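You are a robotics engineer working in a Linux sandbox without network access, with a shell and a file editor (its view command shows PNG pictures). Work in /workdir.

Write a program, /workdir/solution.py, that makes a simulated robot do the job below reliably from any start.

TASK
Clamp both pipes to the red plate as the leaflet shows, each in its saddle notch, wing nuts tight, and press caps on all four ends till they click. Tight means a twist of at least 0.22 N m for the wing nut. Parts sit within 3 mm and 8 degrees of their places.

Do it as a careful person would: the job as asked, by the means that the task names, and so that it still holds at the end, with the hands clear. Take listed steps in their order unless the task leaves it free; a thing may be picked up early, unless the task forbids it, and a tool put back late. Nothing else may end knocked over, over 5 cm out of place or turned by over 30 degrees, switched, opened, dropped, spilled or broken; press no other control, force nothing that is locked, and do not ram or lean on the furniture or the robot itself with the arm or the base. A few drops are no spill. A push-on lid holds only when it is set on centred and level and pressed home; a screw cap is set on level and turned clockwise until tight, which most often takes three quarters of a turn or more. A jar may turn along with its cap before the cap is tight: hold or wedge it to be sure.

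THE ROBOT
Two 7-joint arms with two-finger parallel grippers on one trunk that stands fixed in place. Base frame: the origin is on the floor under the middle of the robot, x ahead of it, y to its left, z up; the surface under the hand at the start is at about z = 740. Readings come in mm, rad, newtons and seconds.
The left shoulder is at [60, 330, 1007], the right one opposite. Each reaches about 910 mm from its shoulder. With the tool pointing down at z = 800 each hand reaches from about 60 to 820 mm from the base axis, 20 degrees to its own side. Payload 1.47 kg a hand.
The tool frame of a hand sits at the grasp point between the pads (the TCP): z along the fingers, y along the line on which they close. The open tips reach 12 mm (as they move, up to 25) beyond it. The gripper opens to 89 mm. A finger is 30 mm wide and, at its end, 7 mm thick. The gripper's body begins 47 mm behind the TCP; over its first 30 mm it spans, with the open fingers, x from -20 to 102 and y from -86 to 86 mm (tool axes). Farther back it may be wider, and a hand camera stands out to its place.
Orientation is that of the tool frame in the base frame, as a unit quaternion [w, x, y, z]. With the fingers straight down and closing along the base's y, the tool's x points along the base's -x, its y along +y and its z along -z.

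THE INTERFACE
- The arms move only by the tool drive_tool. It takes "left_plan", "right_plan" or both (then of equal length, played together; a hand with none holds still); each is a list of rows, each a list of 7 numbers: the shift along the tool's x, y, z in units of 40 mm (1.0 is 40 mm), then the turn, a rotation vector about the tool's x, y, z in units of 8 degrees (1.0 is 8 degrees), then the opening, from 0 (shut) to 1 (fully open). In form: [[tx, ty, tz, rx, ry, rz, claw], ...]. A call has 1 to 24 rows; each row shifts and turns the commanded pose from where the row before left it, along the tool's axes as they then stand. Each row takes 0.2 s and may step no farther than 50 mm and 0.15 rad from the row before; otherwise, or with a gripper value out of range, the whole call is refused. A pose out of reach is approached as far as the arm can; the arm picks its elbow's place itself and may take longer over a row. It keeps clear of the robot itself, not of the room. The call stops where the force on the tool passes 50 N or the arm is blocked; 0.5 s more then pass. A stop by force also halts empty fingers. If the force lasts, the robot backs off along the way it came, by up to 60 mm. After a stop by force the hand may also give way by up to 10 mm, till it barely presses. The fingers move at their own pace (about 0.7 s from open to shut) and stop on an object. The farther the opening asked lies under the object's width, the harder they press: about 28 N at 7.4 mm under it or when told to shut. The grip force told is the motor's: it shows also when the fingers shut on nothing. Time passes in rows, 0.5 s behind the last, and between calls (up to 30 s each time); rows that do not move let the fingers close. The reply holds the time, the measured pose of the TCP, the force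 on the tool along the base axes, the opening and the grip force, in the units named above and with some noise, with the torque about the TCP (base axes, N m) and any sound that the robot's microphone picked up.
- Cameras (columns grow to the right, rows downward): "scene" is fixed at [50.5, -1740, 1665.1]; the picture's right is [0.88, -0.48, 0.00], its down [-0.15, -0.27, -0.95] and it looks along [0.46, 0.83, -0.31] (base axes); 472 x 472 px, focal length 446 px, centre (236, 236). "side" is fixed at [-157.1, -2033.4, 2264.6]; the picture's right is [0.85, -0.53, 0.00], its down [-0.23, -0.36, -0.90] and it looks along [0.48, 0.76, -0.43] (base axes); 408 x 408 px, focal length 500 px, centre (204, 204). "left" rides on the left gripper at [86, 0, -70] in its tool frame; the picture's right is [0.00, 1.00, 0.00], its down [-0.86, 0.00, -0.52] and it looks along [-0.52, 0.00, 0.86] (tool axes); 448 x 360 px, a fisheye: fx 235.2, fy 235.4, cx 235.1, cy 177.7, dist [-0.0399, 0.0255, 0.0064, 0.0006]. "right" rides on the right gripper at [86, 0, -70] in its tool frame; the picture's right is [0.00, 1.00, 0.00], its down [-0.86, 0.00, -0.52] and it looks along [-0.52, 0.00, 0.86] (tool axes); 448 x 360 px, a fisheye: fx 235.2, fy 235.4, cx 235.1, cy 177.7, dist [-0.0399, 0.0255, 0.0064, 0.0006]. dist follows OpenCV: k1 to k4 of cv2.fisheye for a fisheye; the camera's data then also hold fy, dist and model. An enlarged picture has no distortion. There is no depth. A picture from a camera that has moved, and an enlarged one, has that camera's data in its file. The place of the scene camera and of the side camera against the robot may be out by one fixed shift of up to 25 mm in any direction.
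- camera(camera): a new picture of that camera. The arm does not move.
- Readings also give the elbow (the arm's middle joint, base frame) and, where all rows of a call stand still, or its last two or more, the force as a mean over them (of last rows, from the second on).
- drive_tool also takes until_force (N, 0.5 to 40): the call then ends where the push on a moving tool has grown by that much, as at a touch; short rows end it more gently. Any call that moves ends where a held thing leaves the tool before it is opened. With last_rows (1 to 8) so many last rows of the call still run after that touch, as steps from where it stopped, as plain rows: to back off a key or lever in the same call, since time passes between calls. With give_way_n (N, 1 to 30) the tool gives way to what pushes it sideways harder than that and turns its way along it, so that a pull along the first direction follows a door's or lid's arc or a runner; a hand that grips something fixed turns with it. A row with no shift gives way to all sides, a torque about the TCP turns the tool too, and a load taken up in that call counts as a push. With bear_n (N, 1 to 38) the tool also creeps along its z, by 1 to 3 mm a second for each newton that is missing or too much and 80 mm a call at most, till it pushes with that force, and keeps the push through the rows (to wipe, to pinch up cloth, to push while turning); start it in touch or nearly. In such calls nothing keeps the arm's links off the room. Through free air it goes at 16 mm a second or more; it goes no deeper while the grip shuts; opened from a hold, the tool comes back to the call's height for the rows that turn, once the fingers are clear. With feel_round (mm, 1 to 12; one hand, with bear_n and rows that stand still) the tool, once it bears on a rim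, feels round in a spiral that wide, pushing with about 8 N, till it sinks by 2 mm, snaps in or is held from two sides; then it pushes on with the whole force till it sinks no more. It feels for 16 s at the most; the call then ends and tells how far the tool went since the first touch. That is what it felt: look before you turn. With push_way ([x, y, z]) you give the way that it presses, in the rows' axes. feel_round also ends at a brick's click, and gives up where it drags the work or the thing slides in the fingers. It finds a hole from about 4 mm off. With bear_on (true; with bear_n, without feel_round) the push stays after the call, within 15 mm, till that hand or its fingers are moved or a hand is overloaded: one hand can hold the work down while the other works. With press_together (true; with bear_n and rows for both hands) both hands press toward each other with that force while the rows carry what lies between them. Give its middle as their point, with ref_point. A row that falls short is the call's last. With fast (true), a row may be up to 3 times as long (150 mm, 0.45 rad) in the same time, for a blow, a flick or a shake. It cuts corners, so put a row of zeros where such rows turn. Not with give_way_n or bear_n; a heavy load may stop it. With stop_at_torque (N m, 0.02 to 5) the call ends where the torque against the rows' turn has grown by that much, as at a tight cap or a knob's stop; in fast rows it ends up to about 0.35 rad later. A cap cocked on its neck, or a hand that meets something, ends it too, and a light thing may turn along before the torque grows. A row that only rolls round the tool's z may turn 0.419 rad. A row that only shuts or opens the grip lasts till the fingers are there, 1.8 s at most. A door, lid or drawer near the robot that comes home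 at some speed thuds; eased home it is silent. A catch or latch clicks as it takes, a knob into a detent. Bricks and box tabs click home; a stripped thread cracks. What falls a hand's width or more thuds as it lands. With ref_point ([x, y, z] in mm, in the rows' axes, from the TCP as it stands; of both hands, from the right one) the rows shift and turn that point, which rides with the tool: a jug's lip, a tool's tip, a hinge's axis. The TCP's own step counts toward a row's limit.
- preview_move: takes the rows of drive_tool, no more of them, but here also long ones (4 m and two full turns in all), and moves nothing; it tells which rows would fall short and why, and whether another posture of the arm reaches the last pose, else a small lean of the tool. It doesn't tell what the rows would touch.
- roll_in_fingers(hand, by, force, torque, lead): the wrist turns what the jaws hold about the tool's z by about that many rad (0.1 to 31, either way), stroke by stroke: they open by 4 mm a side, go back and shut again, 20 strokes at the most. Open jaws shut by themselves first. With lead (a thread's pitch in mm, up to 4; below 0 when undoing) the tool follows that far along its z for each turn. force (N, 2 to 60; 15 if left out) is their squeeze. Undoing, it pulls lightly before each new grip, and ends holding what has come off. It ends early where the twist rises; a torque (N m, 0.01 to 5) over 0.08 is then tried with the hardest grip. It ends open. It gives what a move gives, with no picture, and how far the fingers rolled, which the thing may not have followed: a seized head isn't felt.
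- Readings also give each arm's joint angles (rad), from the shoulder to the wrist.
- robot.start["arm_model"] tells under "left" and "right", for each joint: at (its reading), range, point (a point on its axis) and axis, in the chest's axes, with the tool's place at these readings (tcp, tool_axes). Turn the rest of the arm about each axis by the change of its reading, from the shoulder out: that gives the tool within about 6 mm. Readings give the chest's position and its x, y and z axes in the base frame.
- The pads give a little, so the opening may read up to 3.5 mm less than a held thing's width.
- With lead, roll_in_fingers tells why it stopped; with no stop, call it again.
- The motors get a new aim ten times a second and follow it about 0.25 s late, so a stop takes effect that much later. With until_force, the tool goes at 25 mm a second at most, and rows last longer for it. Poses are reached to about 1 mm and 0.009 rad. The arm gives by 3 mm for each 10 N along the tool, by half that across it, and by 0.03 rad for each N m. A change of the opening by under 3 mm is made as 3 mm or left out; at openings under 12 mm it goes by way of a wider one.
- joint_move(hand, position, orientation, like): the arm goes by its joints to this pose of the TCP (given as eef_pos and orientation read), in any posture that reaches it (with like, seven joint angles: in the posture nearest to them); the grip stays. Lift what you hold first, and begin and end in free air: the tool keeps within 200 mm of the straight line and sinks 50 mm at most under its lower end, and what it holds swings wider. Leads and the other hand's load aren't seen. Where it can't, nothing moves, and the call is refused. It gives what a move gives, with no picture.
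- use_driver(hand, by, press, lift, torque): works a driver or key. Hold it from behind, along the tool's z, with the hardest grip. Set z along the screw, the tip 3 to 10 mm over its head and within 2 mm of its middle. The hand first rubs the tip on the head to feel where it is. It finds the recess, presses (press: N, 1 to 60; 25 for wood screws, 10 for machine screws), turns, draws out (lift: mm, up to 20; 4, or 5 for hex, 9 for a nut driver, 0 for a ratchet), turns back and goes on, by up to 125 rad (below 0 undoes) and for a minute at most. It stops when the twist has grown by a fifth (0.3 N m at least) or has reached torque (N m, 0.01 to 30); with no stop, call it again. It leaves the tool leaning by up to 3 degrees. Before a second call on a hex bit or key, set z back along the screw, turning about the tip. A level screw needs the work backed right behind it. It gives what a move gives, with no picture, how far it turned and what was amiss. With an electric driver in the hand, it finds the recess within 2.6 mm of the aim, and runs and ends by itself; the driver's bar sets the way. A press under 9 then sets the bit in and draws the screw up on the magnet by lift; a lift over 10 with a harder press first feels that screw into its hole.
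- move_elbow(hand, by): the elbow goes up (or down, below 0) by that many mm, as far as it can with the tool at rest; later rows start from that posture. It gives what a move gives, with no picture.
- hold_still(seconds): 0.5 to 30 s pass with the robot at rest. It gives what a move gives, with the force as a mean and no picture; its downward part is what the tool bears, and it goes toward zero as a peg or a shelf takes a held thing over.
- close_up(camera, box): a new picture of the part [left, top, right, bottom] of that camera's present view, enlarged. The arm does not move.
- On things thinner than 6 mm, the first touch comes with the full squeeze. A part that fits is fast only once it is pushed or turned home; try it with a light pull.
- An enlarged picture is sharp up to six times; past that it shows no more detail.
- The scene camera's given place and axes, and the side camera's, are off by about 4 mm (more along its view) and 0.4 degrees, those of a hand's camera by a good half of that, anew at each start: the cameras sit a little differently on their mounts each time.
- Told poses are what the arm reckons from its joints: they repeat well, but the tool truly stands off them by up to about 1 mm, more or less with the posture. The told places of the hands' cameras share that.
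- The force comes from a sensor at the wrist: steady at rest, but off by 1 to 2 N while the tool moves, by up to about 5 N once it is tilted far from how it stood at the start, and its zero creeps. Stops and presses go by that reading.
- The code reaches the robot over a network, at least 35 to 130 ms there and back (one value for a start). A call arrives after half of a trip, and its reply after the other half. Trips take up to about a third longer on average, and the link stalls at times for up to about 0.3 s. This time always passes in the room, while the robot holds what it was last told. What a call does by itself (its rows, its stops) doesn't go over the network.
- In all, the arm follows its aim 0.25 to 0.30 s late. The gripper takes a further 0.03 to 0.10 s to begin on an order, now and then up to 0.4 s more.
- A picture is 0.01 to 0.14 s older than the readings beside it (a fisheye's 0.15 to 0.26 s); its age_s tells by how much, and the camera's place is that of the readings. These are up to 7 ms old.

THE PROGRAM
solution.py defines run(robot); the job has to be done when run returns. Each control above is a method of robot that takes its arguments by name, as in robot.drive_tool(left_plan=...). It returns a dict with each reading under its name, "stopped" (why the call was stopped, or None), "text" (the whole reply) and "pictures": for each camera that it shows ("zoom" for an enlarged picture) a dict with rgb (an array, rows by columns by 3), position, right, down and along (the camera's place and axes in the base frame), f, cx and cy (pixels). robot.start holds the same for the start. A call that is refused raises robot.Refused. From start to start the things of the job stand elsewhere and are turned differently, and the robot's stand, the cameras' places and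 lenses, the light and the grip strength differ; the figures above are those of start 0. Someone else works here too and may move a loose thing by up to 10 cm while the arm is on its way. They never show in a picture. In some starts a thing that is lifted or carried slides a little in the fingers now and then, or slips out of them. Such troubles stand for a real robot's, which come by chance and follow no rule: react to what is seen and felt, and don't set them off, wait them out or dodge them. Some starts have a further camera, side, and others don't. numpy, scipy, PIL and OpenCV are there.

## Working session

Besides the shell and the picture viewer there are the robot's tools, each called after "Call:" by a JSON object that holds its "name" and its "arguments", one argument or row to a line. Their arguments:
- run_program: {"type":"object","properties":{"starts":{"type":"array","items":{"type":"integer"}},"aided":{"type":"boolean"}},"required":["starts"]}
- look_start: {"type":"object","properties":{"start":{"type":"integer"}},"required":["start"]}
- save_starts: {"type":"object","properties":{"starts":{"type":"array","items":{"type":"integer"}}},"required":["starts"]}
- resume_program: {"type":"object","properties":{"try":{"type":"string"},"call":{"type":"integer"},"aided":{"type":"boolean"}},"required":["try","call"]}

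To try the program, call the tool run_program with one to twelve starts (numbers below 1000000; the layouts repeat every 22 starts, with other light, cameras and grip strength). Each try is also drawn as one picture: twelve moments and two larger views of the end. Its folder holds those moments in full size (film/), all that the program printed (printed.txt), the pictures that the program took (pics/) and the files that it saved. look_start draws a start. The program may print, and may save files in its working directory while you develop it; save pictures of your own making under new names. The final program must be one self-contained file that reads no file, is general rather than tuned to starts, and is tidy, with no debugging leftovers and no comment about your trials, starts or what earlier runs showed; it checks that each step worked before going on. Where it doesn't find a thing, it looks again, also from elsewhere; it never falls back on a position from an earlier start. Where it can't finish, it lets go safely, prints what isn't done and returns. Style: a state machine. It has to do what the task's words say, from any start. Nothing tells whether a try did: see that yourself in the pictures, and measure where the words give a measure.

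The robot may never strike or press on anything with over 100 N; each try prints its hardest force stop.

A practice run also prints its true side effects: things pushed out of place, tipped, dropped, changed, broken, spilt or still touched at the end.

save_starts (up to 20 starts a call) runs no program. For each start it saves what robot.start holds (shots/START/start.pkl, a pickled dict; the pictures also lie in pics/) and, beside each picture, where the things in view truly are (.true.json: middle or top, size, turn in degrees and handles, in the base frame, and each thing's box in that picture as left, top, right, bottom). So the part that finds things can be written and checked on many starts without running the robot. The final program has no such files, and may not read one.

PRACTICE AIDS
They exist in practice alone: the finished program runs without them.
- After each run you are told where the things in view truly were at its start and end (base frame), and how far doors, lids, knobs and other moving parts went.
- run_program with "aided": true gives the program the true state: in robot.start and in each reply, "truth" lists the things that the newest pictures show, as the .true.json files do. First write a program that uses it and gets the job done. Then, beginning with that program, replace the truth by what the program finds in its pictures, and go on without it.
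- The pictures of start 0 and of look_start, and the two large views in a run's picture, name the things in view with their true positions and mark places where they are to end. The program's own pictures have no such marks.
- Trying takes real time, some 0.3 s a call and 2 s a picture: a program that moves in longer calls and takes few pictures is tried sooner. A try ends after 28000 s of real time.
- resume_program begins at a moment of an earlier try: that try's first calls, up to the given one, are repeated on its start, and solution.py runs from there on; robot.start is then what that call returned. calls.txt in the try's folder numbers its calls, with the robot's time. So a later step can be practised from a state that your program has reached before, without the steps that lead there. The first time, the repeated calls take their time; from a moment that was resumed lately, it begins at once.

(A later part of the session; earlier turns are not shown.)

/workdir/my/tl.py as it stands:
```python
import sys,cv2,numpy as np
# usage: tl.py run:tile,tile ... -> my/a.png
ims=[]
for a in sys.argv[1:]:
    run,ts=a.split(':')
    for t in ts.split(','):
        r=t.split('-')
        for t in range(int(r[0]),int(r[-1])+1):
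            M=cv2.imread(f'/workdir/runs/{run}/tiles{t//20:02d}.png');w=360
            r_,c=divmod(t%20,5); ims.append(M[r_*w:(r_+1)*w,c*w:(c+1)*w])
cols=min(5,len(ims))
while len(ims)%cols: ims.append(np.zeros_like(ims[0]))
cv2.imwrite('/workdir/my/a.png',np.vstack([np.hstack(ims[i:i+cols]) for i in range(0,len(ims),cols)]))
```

Call:
{"name": "run_program", "arguments": {
  "starts": [7,19,5,8,9,10,11,12,13,14,15,16]
}}

```text
start 7: the program ran to its end; ended at 1090 s after 650 calls; force stops 0; side effects: none; picture: runs/029_start7/film.png
truly, at the start (base frame, mm): 
truly, at the end (base frame, mm): clamp half middle [560.0, 35.0, 777.0], turned 91.0 degrees; clamp half middle [560.0, -135.0, 777.0], turned -90.0 degrees; short pipe middle [554.0, -50.0, 784.0], turned -90.0 degrees; long pipe middle [574.0, -50.0, 784.0], turned -89.0 degrees; clamp half middle [561.0, -135.0, 791.0], turned -90.0 degrees; clamp half middle [560.0, 35.0, 791.0], turned 90.0 degrees; cover plate middle [561.0, 36.0, 800.0], turned 90.0 degrees; cover plate middle [561.0, -136.0, 800.0], turned 90.0 degrees; wing nut middle [560.0, 35.0, 812.0], turned 125.0 degrees; wing nut middle [560.0, -135.0, 812.0], turned -178.0 degrees; pipe cap middle [469.0, 54.0, 784.0], turned -89.0 degrees; pipe cap middle [470.0, 15.0, 783.0], turned -90.0 degrees; pipe cap middle [471.0, -115.0, 783.0], turned -90.0 degrees; pipe cap middle [471.0, -156.0, 784.0], turned -89.0 degrees; parts board middle [467.0, -266.0, 748.0], turned -96.0 degrees; tags carton middle [440.0, 710.0, 780.0], turned 174.0 degrees
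STOP 650 end steps left 0 skipped 0

start 19: the program ran to its end; ended at 1200 s after 703 calls; force stops 0; side effects: none; picture: runs/029_start19/film.png
truly, at the start (base frame, mm): 
truly, at the end (base frame, mm): clamp half middle [511.0, 85.0, 777.0], turned 90.0 degrees; clamp half middle [510.0, -85.0, 777.0], turned -91.0 degrees; short pipe middle [504.0, 0.0, 784.0], turned -90.0 degrees; long pipe middle [524.0, 0.0, 784.0], turned -90.0 degrees; clamp half middle [510.0, -85.0, 791.0], turned 90.0 degrees; clamp half middle [510.0, 85.0, 791.0], turned 90.0 degrees; cover plate middle [511.0, 85.0, 800.0], turned 90.0 degrees; cover plate middle [511.0, -85.0, 800.0], turned 90.0 degrees; wing nut middle [510.0, 85.0, 812.0], turned 115.0 degrees; wing nut middle [510.0, -85.0, 812.0], turned 116.0 degrees; pipe cap middle [421.0, 105.0, 784.0], turned -90.0 degrees; pipe cap middle [421.0, 66.0, 783.0], turned -90.0 degrees; pipe cap middle [420.0, -64.0, 783.0], turned -90.0 degrees; pipe cap middle [421.0, -105.0, 784.0], turned -90.0 degrees; parts board middle [363.0, -297.0, 748.0], turned -88.0 degrees; tags carton middle [390.0, 760.0, 780.0], turned 174.0 degrees
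take: the fingers closed to 0 mm and do not hold the wing nut
take: the fingers closed to 0 mm and do not hold the wing nut
take: the wing nut no longer lies as it was seen
STOP 703 end steps left 0 skipped 0

start 5: the program ran to its end; ended at 1202 s after 726 calls; force stops 0; side effects: none; picture: runs/029_start5/film.png
truly, at the start (base frame, mm): 
truly, at the end (base frame, mm): clamp half middle [560.0, -35.0, 777.0], turned -90.0 degrees; short pipe middle [554.0, 50.0, 784.0], turned -90.0 degrees; long pipe middle [574.0, 50.0, 784.0], turned -90.0 degrees; clamp half middle [561.0, -35.0, 791.0], turned -90.0 degrees; cover plate middle [560.0, 135.0, 800.0], turned 90.0 degrees; cover plate middle [560.0, -35.0, 800.0], turned -90.0 degrees; wing nut middle [560.0, -35.0, 812.0], turned -165.0 degrees; pipe cap middle [470.0, -15.0, 783.0], turned -90.0 degrees; pipe cap middle [471.0, -55.0, 784.0], turned -90.0 degrees; parts board middle [459.0, -258.0, 748.0], turned -101.0 degrees; tags carton middle [440.0, 810.0, 780.0], turned 174.0 degrees
start_cap: the right arm was stopped: stopped in row 24 (right hand): the held thing left the tool; the comman
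STOP 726 end steps left 0 skipped 0

start 8: the program ran to its end; ended at 1210 s after 754 calls; force stops 0; side effects: none; picture: runs/029_start8/film.png
truly, at the start (base frame, mm): 
truly, at the end (base frame, mm): clamp half middle [510.0, -135.0, 777.0], turned 90.0 degrees; clamp half middle [511.0, 35.0, 777.0], turned -90.0 degrees; short pipe middle [504.0, -50.0, 784.0], turned -90.0 degrees; long pipe middle [524.0, -50.0, 784.0], turned -90.0 degrees; clamp half middle [511.0, -135.0, 791.0], turned 90.0 degrees; clamp half middle [511.0, 35.0, 791.0], turned -90.0 degrees; cover plate middle [510.0, 35.0, 800.0], turned -90.0 degrees; cover plate middle [510.0, -135.0, 800.0], turned -90.0 degrees; wing nut middle [510.0, 35.0, 812.0], turned 124.0 degrees; wing nut middle [510.0, -135.0, 812.0], turned -84.0 degrees; pipe cap middle [421.0, 56.0, 784.0], turned -90.0 degrees; pipe cap middle [421.0, 15.0, 783.0], turned -90.0 degrees; pipe cap middle [420.0, -115.0, 783.0], turned -90.0 degrees; pipe cap middle [420.0, -154.0, 784.0], turned -90.0 degrees; parts board middle [395.0, -335.0, 748.0], turned -98.0 degrees; tags carton middle [390.0, 710.0, 780.0], turned 174.0 degrees
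set_down: the right arm was stopped: stopped in row 16 (right hand): the held thing left the tool; the command
inspect: the wing nut is not where it was
take: the right arm was stopped: stopped in row 5 (right hand): the held thing left the tool; the commanded po
take: the right arm was stopped: stopped in row 5 (right hand): the held thing left the tool; the commanded po
STOP 754 end steps left 0 skipped 0

start 9: the program ran to its end; ended at 1290 s after 807 calls; force stops 0; side effects: none; picture: runs/029_start9/film.png
truly, at the start (base frame, mm): 
truly, at the end (base frame, mm): clamp half middle [559.0, -35.0, 777.0], turned 90.0 degrees; clamp half middle [560.0, 135.0, 777.0], turned 90.0 degrees; short pipe middle [554.0, 50.0, 784.0], turned -90.0 degrees; long pipe middle [574.0, 50.0, 784.0], turned -90.0 degrees; clamp half middle [560.0, -35.0, 791.0], turned 90.0 degrees; clamp half middle [560.0, 135.0, 791.0], turned -90.0 degrees; cover plate middle [560.0, 135.0, 800.0], turned 90.0 degrees; cover plate middle [561.0, -35.0, 800.0], turned 90.0 degrees; wing nut middle [560.0, -35.0, 812.0], turned -55.0 degrees; wing nut middle [560.0, 135.0, 812.0], turned 132.0 degrees; pipe cap middle [470.0, 155.0, 784.0], turned -90.0 degrees; pipe cap middle [471.0, 115.0, 783.0], turned -90.0 degrees; pipe cap middle [471.0, -15.0, 783.0], turned -90.0 degrees; pipe cap middle [470.0, -55.0, 784.0], turned -90.0 degrees; parts board middle [453.0, -228.0, 748.0], turned -80.0 degrees; tags carton middle [440.0, 810.0, 780.0], turned 174.0 degrees
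slip_on: the lower saddle sticks 4 mm above its seat
check: the right arm fell short by 53 mm
choose: no inner pipe was found
choose: no inner pipe was found
take: the upper saddle no longer lies as it was seen
STOP 807 end steps left 0 skipped 0

start 10: the program ran to its end; ended at 1203 s after 721 calls; force stops 0; side effects: none; picture: runs/029_start10/film.png
truly, at the start (base frame, mm): 
truly, at the end (base frame, mm): clamp half middle [561.0, 35.0, 777.0], turned 90.0 degrees; clamp half middle [561.0, -135.0, 777.0], turned 90.0 degrees; short pipe middle [554.0, -50.0, 784.0], turned -90.0 degrees; long pipe middle [574.0, -50.0, 784.0], turned -90.0 degrees; clamp half middle [560.0, -135.0, 791.0], turned 90.0 degrees; cover plate middle [560.0, -135.0, 800.0], turned 90.0 degrees; wing nut middle [560.0, -135.0, 812.0], turned -178.0 degrees; pipe cap middle [471.0, 55.0, 784.0], turned -90.0 degrees; pipe cap middle [470.0, 15.0, 783.0], turned -90.0 degrees; pipe cap middle [470.0, -115.0, 783.0], turned -90.0 degrees; pipe cap middle [471.0, -155.0, 784.0], turned -90.0 degrees; parts board middle [432.0, -366.0, 748.0], turned -91.0 degrees; tags carton middle [440.0, 710.0, 780.0], turned 174.0 degrees
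slip_on: the right arm was stopped: stopped in row 8 (right hand): the held thing left the tool; the commanded
STOP 721 end steps left 0 skipped 0

start 11: the program ran to its end; ended at 1087 s after 676 calls; force stops 0; side effects: none; picture: runs/029_start11/film.png
truly, at the start (base frame, mm): 
truly, at the end (base frame, mm): clamp half middle [510.0, -85.0, 777.0], turned -90.0 degrees; clamp half middle [509.0, 85.0, 777.0], turned 90.0 degrees; short pipe middle [504.0, 0.0, 784.0], turned -90.0 degrees; long pipe middle [524.0, 0.0, 784.0], turned -90.0 degrees; clamp half middle [510.0, -85.0, 791.0], turned 90.0 degrees; clamp half middle [510.0, 85.0, 791.0], turned 90.0 degrees; cover plate middle [510.0, 85.0, 800.0], turned 90.0 degrees; cover plate middle [510.0, -85.0, 800.0], turned 90.0 degrees; wing nut middle [510.0, 85.0, 812.0], turned 130.0 degrees; wing nut middle [510.0, -85.0, 812.0], turned -170.0 degrees; pipe cap middle [421.0, 105.0, 784.0], turned -90.0 degrees; pipe cap middle [421.0, 65.0, 783.0], turned -90.0 degrees; pipe cap middle [420.0, -65.0, 783.0], turned -90.0 degrees; pipe cap middle [420.0, -105.0, 784.0], turned -90.0 degrees; parts board middle [405.0, -260.0, 748.0], turned -88.0 degrees; tags carton middle [390.0, 760.0, 780.0], turned 174.0 degrees
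take: the wing nut no longer lies as it was seen
STOP 676 end steps left 0 skipped 0

start 12: the program ran to its end; ended at 1085 s after 662 calls; force stops 0; side effects: none; picture: runs/029_start12/film.png
truly, at the start (base frame, mm): 
truly, at the end (base frame, mm): clamp half middle [510.0, -85.0, 777.0], turned 90.0 degrees; clamp half middle [511.0, 85.0, 777.0], turned 90.0 degrees; short pipe middle [504.0, 0.0, 784.0], turned -90.0 degrees; long pipe middle [524.0, 0.0, 784.0], turned -90.0 degrees; clamp half middle [511.0, -85.0, 791.0], turned 90.0 degrees; clamp half middle [511.0, 85.0, 791.0], turned 90.0 degrees; cover plate middle [511.0, -85.0, 800.0], turned 90.0 degrees; wing nut middle [510.0, -85.0, 813.0], turned 150.0 degrees; pipe cap middle [420.0, 105.0, 784.0], turned -90.0 degrees; pipe cap middle [420.0, 65.0, 783.0], turned -90.0 degrees; pipe cap middle [421.0, -65.0, 784.0], turned -90.0 degrees; pipe cap middle [421.0, -105.0, 784.0], turned -90.0 degrees; parts board middle [384.0, -282.0, 748.0], turned -79.0 degrees; tags carton middle [390.0, 760.0, 780.0], turned 174.0 degrees
take: the inner pipe no longer lies as it was seen
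STOP 662 end steps left 0 skipped 0

start 13: the program ran to its end; ended at 1070 s after 656 calls; force stops 0; side effects: none; picture: runs/029_start13/film.png
truly, at the start (base frame, mm): 
truly, at the end (base frame, mm): clamp half middle [511.0, -135.0, 777.0], turned 90.0 degrees; clamp half middle [509.0, 35.0, 777.0], turned -90.0 degrees; short pipe middle [504.0, -50.0, 784.0], turned -90.0 degrees; long pipe middle [524.0, -50.0, 784.0], turned -90.0 degrees; clamp half middle [510.0, -135.0, 791.0], turned 90.0 degrees; clamp half middle [511.0, 35.0, 791.0], turned 90.0 degrees; cover plate middle [510.0, 35.0, 800.0], turned 90.0 degrees; cover plate middle [510.0, -135.0, 800.0], turned 90.0 degrees; wing nut middle [510.0, 35.0, 812.0], turned 123.0 degrees; wing nut middle [510.0, -135.0, 812.0], turned 98.0 degrees; pipe cap middle [420.0, 54.0, 784.0], turned -90.0 degrees; pipe cap middle [421.0, 15.0, 783.0], turned -90.0 degrees; pipe cap middle [420.0, -115.0, 783.0], turned -90.0 degrees; pipe cap middle [421.0, -156.0, 784.0], turned -90.0 degrees; parts board middle [406.0, -312.0, 748.0], turned -72.0 degrees; tags carton middle [390.0, 710.0, 780.0], turned 174.0 degrees
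STOP 656 end steps left 0 skipped 0

start 14: the program ran to its end; ended at 1187 s after 704 calls; force stops 0; side effects: none; picture: runs/029_start14/film.png
truly, at the start (base frame, mm): 
truly, at the end (base frame, mm): clamp half middle [560.0, -85.0, 777.0], turned 90.0 degrees; short pipe middle [554.0, 0.0, 784.0], turned -90.0 degrees; long pipe middle [574.0, 0.0, 784.0], turned -90.0 degrees; clamp half middle [561.0, -85.0, 791.0], turned 90.0 degrees; cover plate middle [560.0, -85.0, 800.0], turned -90.0 degrees; wing nut middle [560.0, -85.0, 812.0], turned -175.0 degrees; pipe cap middle [471.0, 65.0, 783.0], turned -90.0 degrees; pipe cap middle [471.0, 105.0, 784.0], turned -90.0 degrees; pipe cap middle [471.0, -65.0, 783.0], turned -90.0 degrees; pipe cap middle [470.0, -105.0, 784.0], turned -90.0 degrees; parts board middle [481.0, -236.0, 748.0], turned -75.0 degrees; tags carton middle [440.0, 760.0, 780.0], turned 174.0 degrees
take: the lower saddle no longer lies as it was seen
STOP 704 end steps left 0 skipped 0

start 15: the program ran to its end; ended at 1212 s after 713 calls; force stops 0; side effects: none; picture: runs/029_start15/film.png
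truly, at the start (base frame, mm): 
truly, at the end (base frame, mm): clamp half middle [559.0, 35.0, 777.0], turned -91.0 degrees; clamp half middle [560.0, -135.0, 777.0], turned -90.0 degrees; short pipe middle [552.0, -50.0, 784.0], turned -90.0 degrees; long pipe middle [574.0, -50.0, 784.0], turned -90.0 degrees; clamp half middle [561.0, 35.0, 791.0], turned 90.0 degrees; clamp half middle [561.0, -135.0, 791.0], turned 90.0 degrees; cover plate middle [561.0, -136.0, 800.0], turned -91.0 degrees; cover plate middle [561.0, 35.0, 800.0], turned -90.0 degrees; wing nut middle [560.0, -135.0, 812.0], turned 174.0 degrees; wing nut middle [560.0, 35.0, 812.0], turned 129.0 degrees; pipe cap middle [471.0, 55.0, 784.0], turned -90.0 degrees; pipe cap middle [469.0, 15.0, 783.0], turned -90.0 degrees; pipe cap middle [468.0, -115.0, 783.0], turned -90.0 degrees; pipe cap middle [471.0, -155.0, 784.0], turned -90.0 degrees; parts board middle [447.0, -315.0, 748.0], turned -90.0 degrees; tags carton middle [440.0, 710.0, 780.0], turned 174.0 degrees
take: the outer pipe no longer lies as it was seen
take: the left arm was stopped: stopped in row 5 (left hand): the held thing left the tool; the commanded pose
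STOP 713 end steps left 0 skipped 0

start 16: the program ran to its end; ended at 1157 s after 687 calls; force stops 0; side effects: none; picture: runs/029_start16/film.png
truly, at the start (base frame, mm): 
truly, at the end (base frame, mm): clamp half middle [510.0, -66.0, 777.0], turned 90.0 degrees; clamp half middle [510.0, -236.0, 777.0], turned 90.0 degrees; short pipe middle [504.0, -151.0, 784.0], turned -90.0 degrees; long pipe middle [524.0, -151.0, 784.0], turned -90.0 degrees; clamp half middle [510.0, -236.0, 791.0], turned -90.0 degrees; clamp half middle [510.0, -66.0, 791.0], turned 90.0 degrees; cover plate middle [510.0, -65.0, 800.0], turned -90.0 degrees; cover plate middle [511.0, -236.0, 800.0], turned 90.0 degrees; wing nut middle [510.0, -65.0, 812.0], turned -175.0 degrees; wing nut middle [510.0, -235.0, 812.0], turned 173.0 degrees; pipe cap middle [421.0, -45.0, 784.0], turned -90.0 degrees; pipe cap middle [420.0, -86.0, 783.0], turned -90.0 degrees; pipe cap middle [421.0, -216.0, 783.0], turned -90.0 degrees; pipe cap middle [420.0, -255.0, 784.0], turned -90.0 degrees; parts board middle [435.0, -494.0, 748.0], turned -99.0 degrees; tags carton middle [390.0, 610.0, 780.0], turned 174.0 degrees
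take: the fingers closed to 19 mm and do not hold the wing nut
set_down: the right arm was stopped: stopped in row 11 (right hand): the held thing left the tool; the command
STOP 687 end steps left 0 skipped 0
```

```bash
cd /workdir; for s in 19 8 9; do echo "== $s"; grep -v -E '^    (shove|stroke|[0-9.-]+ [0-9.]+$|held|check|seat|enter|touch|hexagon|mouth|nut touch)' runs/029_start$s/log.txt | cut -c1-190 | awk '/^[a-z_]+: /{f=8; for(i=NR-4;i<NR;i++) if(i>last) print a[i]} {a[NR]=$0} f>0{print; f--; last=NR}'; done
```

```text
== 19
    counts [1, 1, 2, 2, 2, 4, 2]
    inspect wing nut True 0.86 0.70
[76 t16] take wing nut [449. -62. 748.] tilt 92 [('l', 15, 14, 3.0)] > slide [407. -62. 748.] tilt 92
    again wing nut d [-0.11  0.07 -0.62] r [ 0.    0.   -0.07] 0.75 0.84
take: the fingers closed to 0 mm and do not hold the wing nut
[82 t18] recover 
[86 t18] search 
    inspect wing nut True 0.83 0.67
[94 t20] take wing nut [450. -63. 748.] tilt 92 [('l', 15, 14, 5.5)] > slide [408. -63. 748.] tilt 92
    again wing nut d [-0.25  0.22 -1.28] r [-0.   -0.   -0.06] 0.93 0.86
take: the fingers closed to 0 mm and do not hold the wing nut
[100 t22] recover 
    short [ 3.1  0.3 -0.8] 0.47 [ 0.1 -0.1  0. ] [-1.17 -0.64  0.7   2.37  0.41  1.31 -0.69]
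[107 t22] search 
    seek 0.51 0.50 0.49
    seek 0.56 0.52 0.52
    fits 0.90 0.90 0.90 0.90 0.90 0.90
    found wing nut [450.67 -64.59 748.15] rv [ 4.71 90.43 -4.47]
[120 t40] take wing nut [451. -65. 748.] tilt 91 [('r', 15, 14, 8.1)] > slide [409. -65. 748.] tilt 91
    again wing nut d [0.12 0.09 0.25] r [-0.   0.   0.2] 0.00 0.73
take: the wing nut no longer lies as it was seen
[123 t42] recover 
[127 t42] search 
    inspect wing nut True 0.90 0.74
[137 t44] take wing nut [368. -17. 748.] tilt 92 [('l', 38, 14, 1.7)] > set_down [401.  -9. 744.] tilt 27
    again wing nut d [ 0.04  0.27 -0.57] r [ 0.  -0.  -0.2] 0.99 0.92
[143 t46] set_down 
    left 4.08
== 8
    inspect wing nut True 1.00 0.57
[92 t20] take wing nut [440.  44. 748.] tilt 92 [('r', 38, 7, 6.9)] > set_down [365. -79. 744.] tilt 27
    again wing nut d [-0.16 -0.13  0.02] r [ 0.    0.   -0.23] 1.00 1.00
[98 t22] set_down 
set_down: the right arm was stopped: stopped in row 16 (right hand): the held thing left the tool; the commanded pose is now the measured one
[99 t22] recover 
[103 t22] search 
    inspect wing nut True 0.63 1.00
[111 t24] take wing nut [390. -46. 753.] tilt 122 [('l', 38, 14, 1.0)] > set_down [419. 114. 749.] tilt 97
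    again wing nut d [ 0.1  -0.02  0.59] r [ 0.   -0.    0.01] 0.94 1.00
[117 t26] set_down 
    left 4.02
    inspect wing nut False 0.00
inspect: the wing nut is not where it was
[125 t27] recover 
[129 t27] search 
    seek 0.33 0.32 0.31
[135 t27] survey 
    counts [1, 1, 2, 2, 2, 4, 2]
    inspect wing nut True 0.96 0.79
[157 t29] take wing nut [418. 114. 749.] tilt 92 [('l', 38, 14, 0.0)] > set_down [404. -40. 744.] tilt 27
[309 t64] slip_on 
    inspect cover plate True 0.89
[325 t67] take cover plate [ 412. -220.  757.] tilt 0 [('r', 68, 14, 0.0)] > slip_on [511.  35. 797.] tilt 0
    again cover plate d [ 0.   -0.01  0.07] r [0.   0.   0.12] 0.93 0.91
take: the right arm was stopped: stopped in row 5 (right hand): the held thing left the tool; the commanded pose is now the measured one
[331 t69] recover 
[335 t69] search 
    inspect cover plate True 0.89
[341 t70] take cover plate [ 411. -220.  757.] tilt 0 [('r', 68, 14, 0.0)] > slip_on [511.  35. 797.] tilt 0
    again cover plate d [ 0.02 -0.05  0.52] r [ 0.   -0.    0.05] 0.93 0.89
[347 t72] slip_on 
    inspect cover plate True 0.92
[461 t94] tighten 
    inspect wing nut True 0.92
[476 t96] take wing nut [403. -39. 739.] tilt 0 [('r', 4, 14, 6.0)] > start_nut [ 511. -135.  815.] tilt 0
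    again wing nut d [ 0.09 -0.18  1.23] r [ 0.    0.   -0.04] 0.99 0.79
take: the right arm was stopped: stopped in row 5 (right hand): the held thing left the tool; the commanded pose is now the measured one
[482 t98] recover 
[486 t98] search 
    inspect wing nut True 0.93
[493 t99] take wing nut [404. -39. 739.] tilt 0 [('r', 4, 14, 6.0)] > start_nut [ 511. -135.  815.] tilt 0
    again wing nut d [-0.23 -0.46  0.46] r [ 0.    0.   -0.14] 0.99 0.77
[499 t101] start_nut 
[571 t113] tighten 
== 9
    inspect lower saddle True 1.00
[135 t28] take lower saddle [572. 528. 741.] tilt 0 [('l', 67, 14, 0.0)] > slip_on [560. -36. 769.] tilt 0
    again lower saddle d [-0.33  0.09 -0.4 ] r [0. 0. 0.] 1.00 1.00
[141 t30] slip_on 
slip_on: the lower saddle sticks 4 mm above its seat
[147 t31] recover 
[147 t31] set_down 
    left 6.97
    inspect lower saddle True 1.00
[158 t32] take lower saddle [ 533. -137.  741.] tilt 0 [('r', 30, 14, 1.0)] > slip_on [560. -35. 769.] tilt 0
    again lower saddle d [-0.05  0.06 -0.14] r [ 0. -0.  0.] 1.00 1.00
[164 t34] slip_on 
    again inner pipe d [ 0.12 -0.05  0.69] r [-0.   -0.   -0.02] 0.86 0.95
[182 t39] lay_pipe 
    short [ 18.47  26.26 -44.94] 14.01 [0.  0.3 0.3] [ 0.66  1.2   1.13  0.45  1.91 -1.6  -2.09]
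    short [ 17.17  25.36 -43.04] 13.56 [-0.1  0.1  0.3] [ 0.66  1.2   1.12  0.45  1.93 -1.6  -2.1 ]
check: the right arm fell short by 53 mm
[193 t41] recover 
    short [101.1 490.2 -32.6] 13.44 [0.  0.1 0.3] [ 0.8   1.2   0.56  0.15  2.43 -1.66 -2.29]
    short [101.1 488.  -32.4] 13.44 [0.  0.2 0.4] [ 0.81  1.21  0.32  0.12  2.66 -1.66 -2.32]
[200 t41] search 
    seek 6 0.55 0.53 0.50
    fits 0.40 0.37 0.18 0.13 0.17
    seek 8 0.59 0.56 0.47
    seek 9 0.32 0.31 0.28
    fits 0.11 0.20 0.14 0.10 0.11 0.09 0.06 0.08
[218 t80] survey 
    counts [0, 1, 0, 2, 2, 4, 4]
choose: no inner pipe was found
[236 t80] recover 
[241 t80] search 
    seek 6 0.67 0.64 0.55
    seek 6 0.53 0.51 0.50
    fits 0.34 0.18 0.17 0.11
[253 t92] survey 
    counts [0, 1, 0, 2, 2, 4, 7]
choose: no inner pipe was found
[272 t92] recover 
[276 t92] search 
    seek 9 0.69 0.69 0.55
    seek 6 0.62 0.61 0.53
    fits 0.47 0.21 0.17 0.12
    found inner pipe [489.07  50.99 784.7 ] rv [ 0.06 -0.18 -1.16]
[291 t104] take inner pipe [489.  51. 785.] tilt 0 [('r', 16, 14, 3.7)] > lay_pipe [490.  50. 784.] tilt 0
[323 t112] lay_pipe 
    inspect upper saddle True 1.00
[343 t116] take upper saddle [460. 282. 741.] tilt 0 [('l', 67, 14, 0.0)] > slip_on [560. 134. 784.] tilt 0
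    again upper saddle d [ 0.   -0.    0.03] r [ 0.  0. -0.] 0.00 1.00
take: the upper saddle no longer lies as it was seen
[345 t118] recover 
[349 t118] search 
    inspect upper saddle True 1.00
[355 t119] take upper saddle [542. 287. 741.] tilt 0 [('l', 67, 14, 0.0)] > slip_on [560. 134. 784.] tilt 0
    again upper saddle d [-0.13  0.05 -0.21] r [0.   0.   0.03] 1.00 1.00
[361 t121] slip_on 
    inspect upper saddle True 1.00
```

```bash
cd /workdir; for s in 5 10 11 12 14 15 16; do echo "== $s"; grep -v -E '^    (shove|stroke|[0-9.-]+ [0-9.]+$|held|check|seat|enter|touch|hexagon|mouth|nut touch)' runs/029_start$s/log.txt | cut -c1-190 | awk '/^[a-z_]+: /{f=9; for(i=NR-4;i<NR;i++) if(i>last) print a[i]} {a[NR]=$0} f>0{print; f--; last=NR}'; done
```

```text
== 5
    inspect cap True 1.00
[575 t117] take cap [ 454. -288.  759.] tilt 0 [('r', 21, 14, 0.7)] > start_cap [472. 115. 783.] tilt 0
    again cap d [-0.01 -0.09  0.07] r [-0.   -0.    0.03] 1.00 1.00
[581 t119] start_cap 
start_cap: the right arm was stopped: stopped in row 24 (right hand): the held thing left the tool; the commanded pose is now the measured one
[582 t119] recover 
[586 t119] search 
    seek 0.16 0.16 0.16
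    fits 0.08
    seek 0.72 0.72 0.71
    seek 0.80 0.78 0.78
    fits 0.99 0.99 0.44 0.44 0.99 0.98 0.45 0.43
    found cap [454.14  86.72 751.2 ] rv [ 1.46 -3.26 48.13]
== 10
    inspect cover plate True 0.89
[286 t61] take cover plate [ 433. -299.  756.] tilt 0 [('r', 68, 14, 0.0)] > slip_on [ 559. -135.  797.] tilt 0
    again cover plate d [-0.03 -0.13  0.25] r [0.   0.   0.34] 0.98 0.97
[292 t63] slip_on 
slip_on: the right arm was stopped: stopped in row 8 (right hand): the held thing left the tool; the commanded pose is now the measured one
[293 t63] recover 
[297 t63] search 
    inspect cover plate True 0.60
    seek 0.58 0.57 0.56
    fits 0.89 0.89 0.89 0.89 0.89 0.89 0.89 0.89
[309 t88] take cover plate [ 466. -274.  751.] tilt 18 [('r', 30, 14, 5.3)] > set_down [418.  79. 744.] tilt 7
    again cover plate d [0.49 0.14 0.4 ] r [ 0.   -0.    0.08] 0.97 0.97
[315 t90] set_down 
== 11
[264 t59] slip_on 
    inspect wing nut True 0.98 0.70
[279 t63] take wing nut [ 607. -199.  748.] tilt 92 [('r', 38, 14, 0.0)] > set_down [401.   9. 744.] tilt 27
    again wing nut d [0.04 0.01 0.2 ] r [-0.    0.    0.01] 0.00 1.00
take: the wing nut no longer lies as it was seen
[281 t65] recover 
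[285 t65] search 
    inspect wing nut True 1.00 0.69
[291 t67] take wing nut [ 522. -213.  748.] tilt 92 [('r', 38, 14, 0.0)] > set_down [401.   9. 744.] tilt 27
    again wing nut d [-0.08 -0.   -0.36] r [-0.  -0.  -0.2] 0.96 1.00
[297 t69] set_down 
    left 2.71
    inspect wing nut True 0.89
== 12
[116 t26] slip_on 
    inspect inner pipe True 0.97
[133 t29] take inner pipe [ 570. -241.  751.] tilt 1 [('r', 16, 14, 2.3)] > lay_pipe [440.   1. 784.] tilt 0
    again inner pipe d [-0.01 -0.   -0.03] r [ 0. -0.  0.] 0.00 0.96
take: the inner pipe no longer lies as it was seen
[135 t31] recover 
[140 t31] search 
    inspect inner pipe True 0.96
[146 t32] take inner pipe [ 477. -265.  751.] tilt 1 [('r', 16, 14, 0.0)] > lay_pipe [440.   1. 784.] tilt 0
    again inner pipe d [ 0.26 -0.08  0.34] r [-0.   -0.    0.06] 0.63 0.95
[151 t34] lay_pipe 
    inspect outer pipe True 0.90
[166 t37] take outer pipe [519. 291. 750.] tilt 1 [('l', 16, 14, 0.0), ('r', 16, 14, 8.2)] > lay_pipe [440.   0. 783.] tilt 0
== 14
[120 t24] slip_on 
    inspect lower saddle True 1.00
[133 t27] take lower saddle [452. 343. 741.] tilt 0 [('l', 67, 14, 0.0)] > slip_on [561. -85. 770.] tilt 0
    again lower saddle d [ 0.   -0.    0.02] r [-0.  0.  0.] 0.00 1.00
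take: the lower saddle no longer lies as it was seen
[135 t29] recover 
[139 t29] search 
    inspect lower saddle True 1.00
[145 t30] take lower saddle [457. 414. 741.] tilt 0 [('l', 67, 14, 0.0)] > slip_on [561. -85. 770.] tilt 0
    again lower saddle d [-0.34 -0.04 -0.43] r [-0.   -0.   -0.08] 1.00 1.00
[151 t32] slip_on 
    short [-1.13 -0.85 -2.81] 0.17 [ 0.   0.3 -0.1] [ 0.4   0.79  0.44  1.32 -0.35  1.11  0.88]
    inspect inner pipe True 0.97
== 15
[194 t41] lay_pipe 
    inspect outer pipe True 0.90
[210 t45] take outer pipe [510. 213. 750.] tilt 1 [('l', 16, 14, 0.0)] > slide [510. 240. 750.] tilt 1
    again outer pipe d [-0.02 -0.01 -0.05] r [0. 0. 0.] 0.00 0.90
take: the outer pipe no longer lies as it was seen
[212 t47] recover 
[216 t47] search 
    inspect outer pipe True 0.90
[222 t48] take outer pipe [547. 306. 750.] tilt 1 [('l', 16, 14, 0.4), ('r', 16, 14, 9.7)] > lay_pipe [488. -52. 783.] tilt 0
    again outer pipe d [ 0.39 -0.02  0.9 ] r [-0.    0.    0.07] 0.74 0.93
[231 t50] lay_pipe 
    inspect upper saddle True 1.00
[249 t53] take upper saddle [432. 225. 740.] tilt 0 [('l', 67, 14, 0.0)] > slip_on [558.  33. 783.] tilt 0
[318 t70] slip_on 
    inspect wing nut True 0.87
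[335 t73] take wing nut [410. -23. 739.] tilt 0 [('l', 38, 14, 0.0)] > start_nut [558.  33. 815.] tilt 0
    again wing nut d [ 0.15 -0.02  1.79] r [-0.    0.   -0.04] 1.00 0.56
take: the left arm was stopped: stopped in row 5 (left hand): the held thing left the tool; the commanded pose is now the measured one
[341 t75] recover 
[345 t75] search 
    inspect wing nut True 0.92
[353 t76] take wing nut [409. -23. 739.] tilt 0 [('l', 38, 14, 0.0)] > start_nut [558.  33. 815.] tilt 0
    again wing nut d [0.09 0.18 1.14] r [-0.    0.   -0.12] 1.00 0.66
[359 t78] start_nut 
    press ['stopped in row 2 (left hand): it sank and bears again, or is held from two sides; the commanded pose is now the measured one']
[433 t90] tighten 
== 16
    counts [1, 1, 2, 2, 2, 4, 2]
    inspect wing nut True 0.96 0.62
[78 t16] take wing nut [ 446. -288.  748.] tilt 92 [('r', 31, 14, 6.9)] > slide [ 405. -309.  748.] tilt 92
    again wing nut d [-0.16  0.05 -0.57] r [ 0.    0.   -0.13] 0.86 0.97
take: the fingers closed to 19 mm and do not hold the wing nut
[83 t18] recover 
[87 t18] search 
    inspect wing nut True 1.00 0.61
[93 t20] take wing nut [ 446. -286.  748.] tilt 92 [('r', 20, 14, 4.8)] > set_down [405.   8. 749.] tilt 92
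    again wing nut d [-0.04 -0.1  -0.26] r [ 0.    0.   -0.07] 0.92 1.00
[99 t22] set_down 
set_down: the right arm was stopped: stopped in row 11 (right hand): the held thing left the tool; the commanded pose is now the measured one
[100 t22] recover 
[104 t22] search 
    seek 0.59 0.59 0.58
    seek 0.63 0.63 0.61
    fits 0.92 0.92 0.92 0.92 0.92 0.92 0.92 0.92
    found wing nut [ 432.77 -157.32  747.01] rv [-93.14  49.51  93.08]
[117 t46] take wing nut [ 433. -157.  747.] tilt 90 [('r', 38, 14, 4.4)] > set_down [ 404. -144.  744.] tilt 25
    again wing nut d [0.06 0.26 0.06] r [-0.    0.    0.01] 0.87 0.98
```

View /workdir/runs/029_start5/film.png

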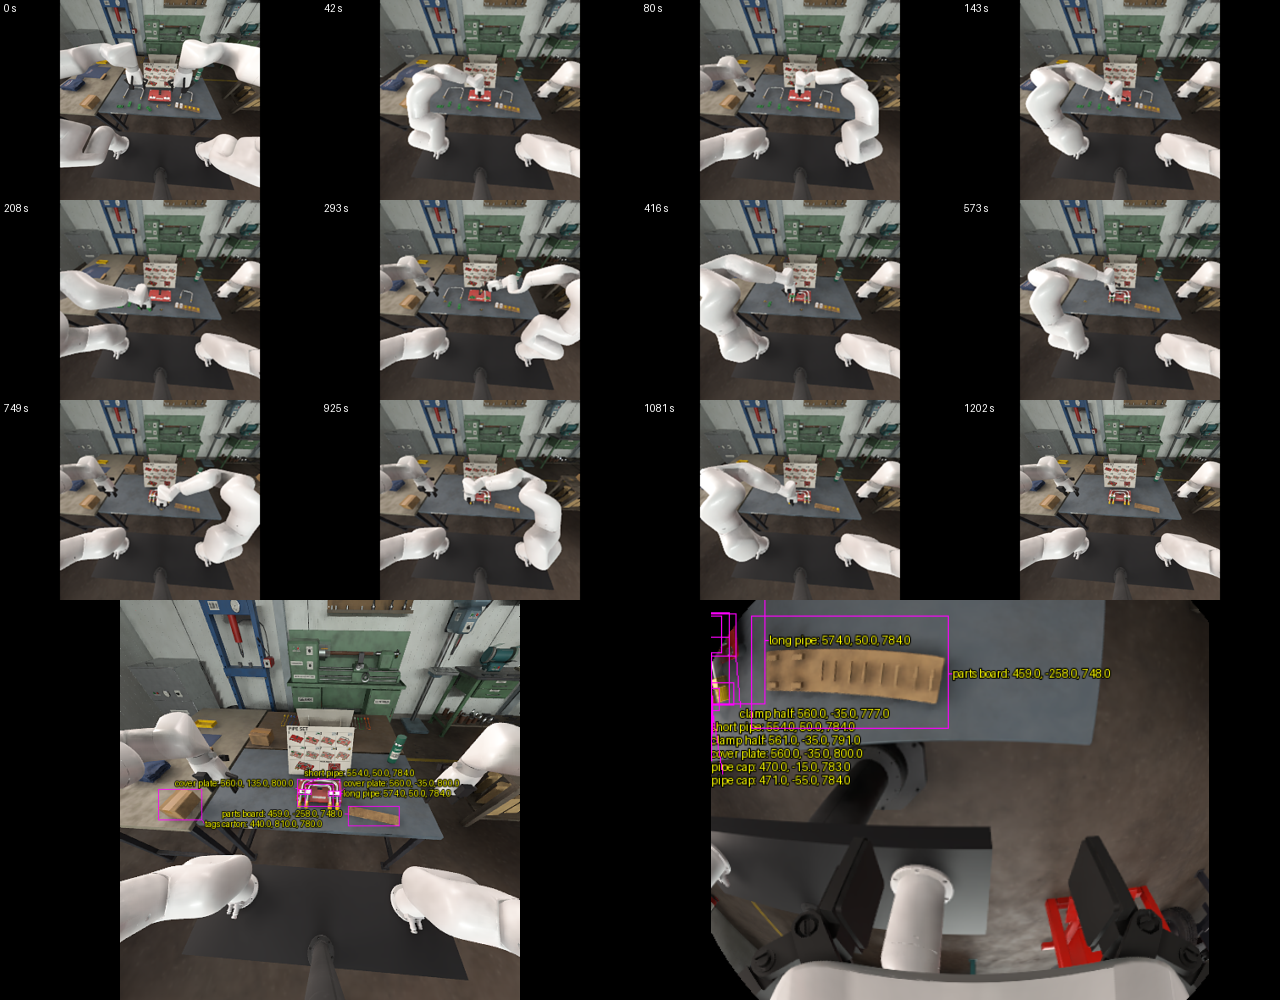

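```bash
cd /workdir; grep -v -E '^    (shove|stroke|[0-9.-]+ [0-9.]+$)' runs/029_start15/log.txt | cut -c1-170 | sed -n 1,200p | grep -E 'touch|pipe|hexagon|check|seat|held|slip_on' | head -90; python3 my/tl.py 029_start8:22-28 029_start9:29-31 029_start15:38-42
```

```text
    plate touch -1.25
    plate touch 0.08
[146 t29] take lower saddle [419. 331. 740.] tilt 0 [('l', 67, 14, 0.0)] > slip_on [558.  33. 769.] tilt 0
[152 t31] slip_on 
    held lower saddle d [ 0.48 -0.03  0.52] r [ 0.  0. -0.] 1.00
    seat 0.83 [1.2 1.2 1.4]
    check lower saddle d [-0.4  -0.26  0.03] r [-0.    0.   -0.05] 1.00
[165 t34] take lower saddle [433. 456. 740.] tilt 0 [('l', 67, 14, 0.0)] > slip_on [ 558. -137.  769.] tilt 0
[171 t36] slip_on 
    held lower saddle d [-0.08  0.   -0.05] r [ 0.  0. -0.] 0.93
    seat 0.19 [0.3 0.4 0.9]
    check lower saddle d [ 0.4  -0.04  0.17] r [0.   0.   0.05] 0.90
    inspect inner pipe True 0.95
[189 t39] take inner pipe [ 550. -394.  751.] tilt 1 [('r', 16, 14, 1.9)] > lay_pipe [489. -50. 784.] tilt 0
    again inner pipe d [0.08 0.12 0.48] r [-0.   -0.   -0.03] 0.90 0.95
[194 t41] lay_pipe 
    held inner pipe d [-0.52  0.1  -0.78] r [0. 0. 0.] 0.26
    held inner pipe d [-3.61 -0.62  2.57] r [ 3.13 -3.14 -0.74] 0.85
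    seat -4.00
    check inner pipe d [-2.99  0.13  0.66] r [-0.   -0.   -0.68] 1.00
    inspect outer pipe True 0.90
[210 t45] take outer pipe [510. 213. 750.] tilt 1 [('l', 16, 14, 0.0)] > slide [510. 240. 750.] tilt 1
    again outer pipe d [-0.02 -0.01 -0.05] r [0. 0. 0.] 0.00 0.90
take: the outer pipe no longer lies as it was seen
    inspect outer pipe True 0.90
[222 t48] take outer pipe [547. 306. 750.] tilt 1 [('l', 16, 14, 0.4), ('r', 16, 14, 9.7)] > lay_pipe [488. -52. 783.] tilt 0
    again outer pipe d [ 0.39 -0.02  0.9 ] r [-0.    0.    0.07] 0.74 0.93
[231 t50] lay_pipe 
    held outer pipe d [-0.47  0.05 -1.14] r [-0. -0. -0.] 0.64
    seat 1.61
    check outer pipe d [-0.84 -0.49 -0.08] r [-0.   -0.   -0.11] 0.86
[249 t53] take upper saddle [432. 225. 740.] tilt 0 [('l', 67, 14, 0.0)] > slip_on [558.  33. 783.] tilt 0
[256 t55] slip_on 
    held upper saddle d [-0.17 -0.06 -0.17] r [0. 0. 0.] 1.00
    seat -3.00 [-2.4  1.9  6.9]
    check upper saddle d [ 0.95  0.   -0.11] r [  -0.     -0.   -179.88] 1.00
[273 t58] take upper saddle [ 550. -238.  741.] tilt 0 [('r', 67, 14, 0.5)] > slip_on [ 559. -135.  784.] tilt 0
[279 t60] slip_on 
    held upper saddle d [0.28 0.09 0.29] r [ 0.  0. -0.] 1.00
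    seat -3.00 [-1.2 -1.3  5.2]
    check upper saddle d [ 0.6  -0.12  0.07] r [  -0.      0.   -179.77] 1.00
[292 t63] take cover plate [ 447. -248.  757.] tilt 0 [('r', 68, 14, 5.2)] > slip_on [559.  35. 798.] tilt 0
[298 t65] slip_on 
    held cover plate d [-0.21 -0.04 -0.25] r [-0. -0.  0.] 0.97
    seat -3.00 [-1.7 -0.7  4.2]
    check cover plate d [1.3  0.06 1.87] r [0.  0.  0.1] 0.77
[312 t68] take cover plate [ 437. -512.  741.] tilt 0 [('r', 68, 7, 7.5)] > slip_on [ 559. -135.  798.] tilt 0
[318 t70] slip_on 
    held cover plate d [ 0.22 -0.02  0.2 ] r [-0. -0.  0.] 0.86
    seat -3.00 [-1.6  0.   4.8]
    check cover plate d [ 0.89 -0.19  1.61] r [ 0.    0.   -0.11] 0.84
take: the left arm was stopped: stopped in row 5 (left hand): the held thing left the tool; the commanded pose is now the measured one
    held wing nut d [-0.12  0.01 -0.11] r [ 0.  0. -0.] 1.00
    nut touch 7.84
    press ['stopped in row 2 (left hand): it sank and bears again, or is held from two sides; the commanded pose is now the measured one']
    check wing nut d [ 0.6   0.87 -0.39] r [   0.     -0.   -141.08] 0.68
    held wing nut d [0.22 0.07 0.22] r [ 0. -0. -0.] 1.00
    nut touch 5.51
    check wing nut d [0.29 0.49 0.08] r [ -0.    -0.   -96.09] 0.89
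    held cap d [-0.07 -0.01 -0.06] r [ 0.  0. -0.] 0.81
    hexagon d [-0.29 -0.26  0.05] r [-0. -0. -0.] 0.99
    touch d [0.   0.   0.64] r [ 0.  0. -0.]
    check cap d [ 0.05 -0.24  0.92] r [-0.   -0.   -0.18] 0.85
    held cap d [0.03 0.   0.03] r [-0.  0. -0.] 0.71
    hexagon d [-1.91  0.44  0.03] r [-0. -0. -0.] 0.99
    touch d [0.   0.   0.97] r [0. 0. 0.]
    check cap d [-1.6   0.33  1.14] r [-0.   -0.   -0.64] 0.85
    held cap d [-0.04  0.07 -0.03] r [0. 0. 0.] 0.76
    hexagon d [-3.01  0.59  0.05] r [-0. -0. -0.] 1.00
    touch d [0.   0.   0.59] r [ 0. -0.  0.]
    check cap d [-2.95  0.4   0.95] r [-0.    0.   -0.58] 0.86
    held cap d [0.26 0.03 0.23] r [-0.  0.  0.] 0.77
    hexagon d [-0.62 -0.09  0.05] r [-0. -0.  0.] 0.99
    touch d [0.   0.   0.87] r [0. 0. 0.]
    check cap d [-0.14 -0.22  1.1 ] r [-0.   -0.   -0.13] 0.84
```

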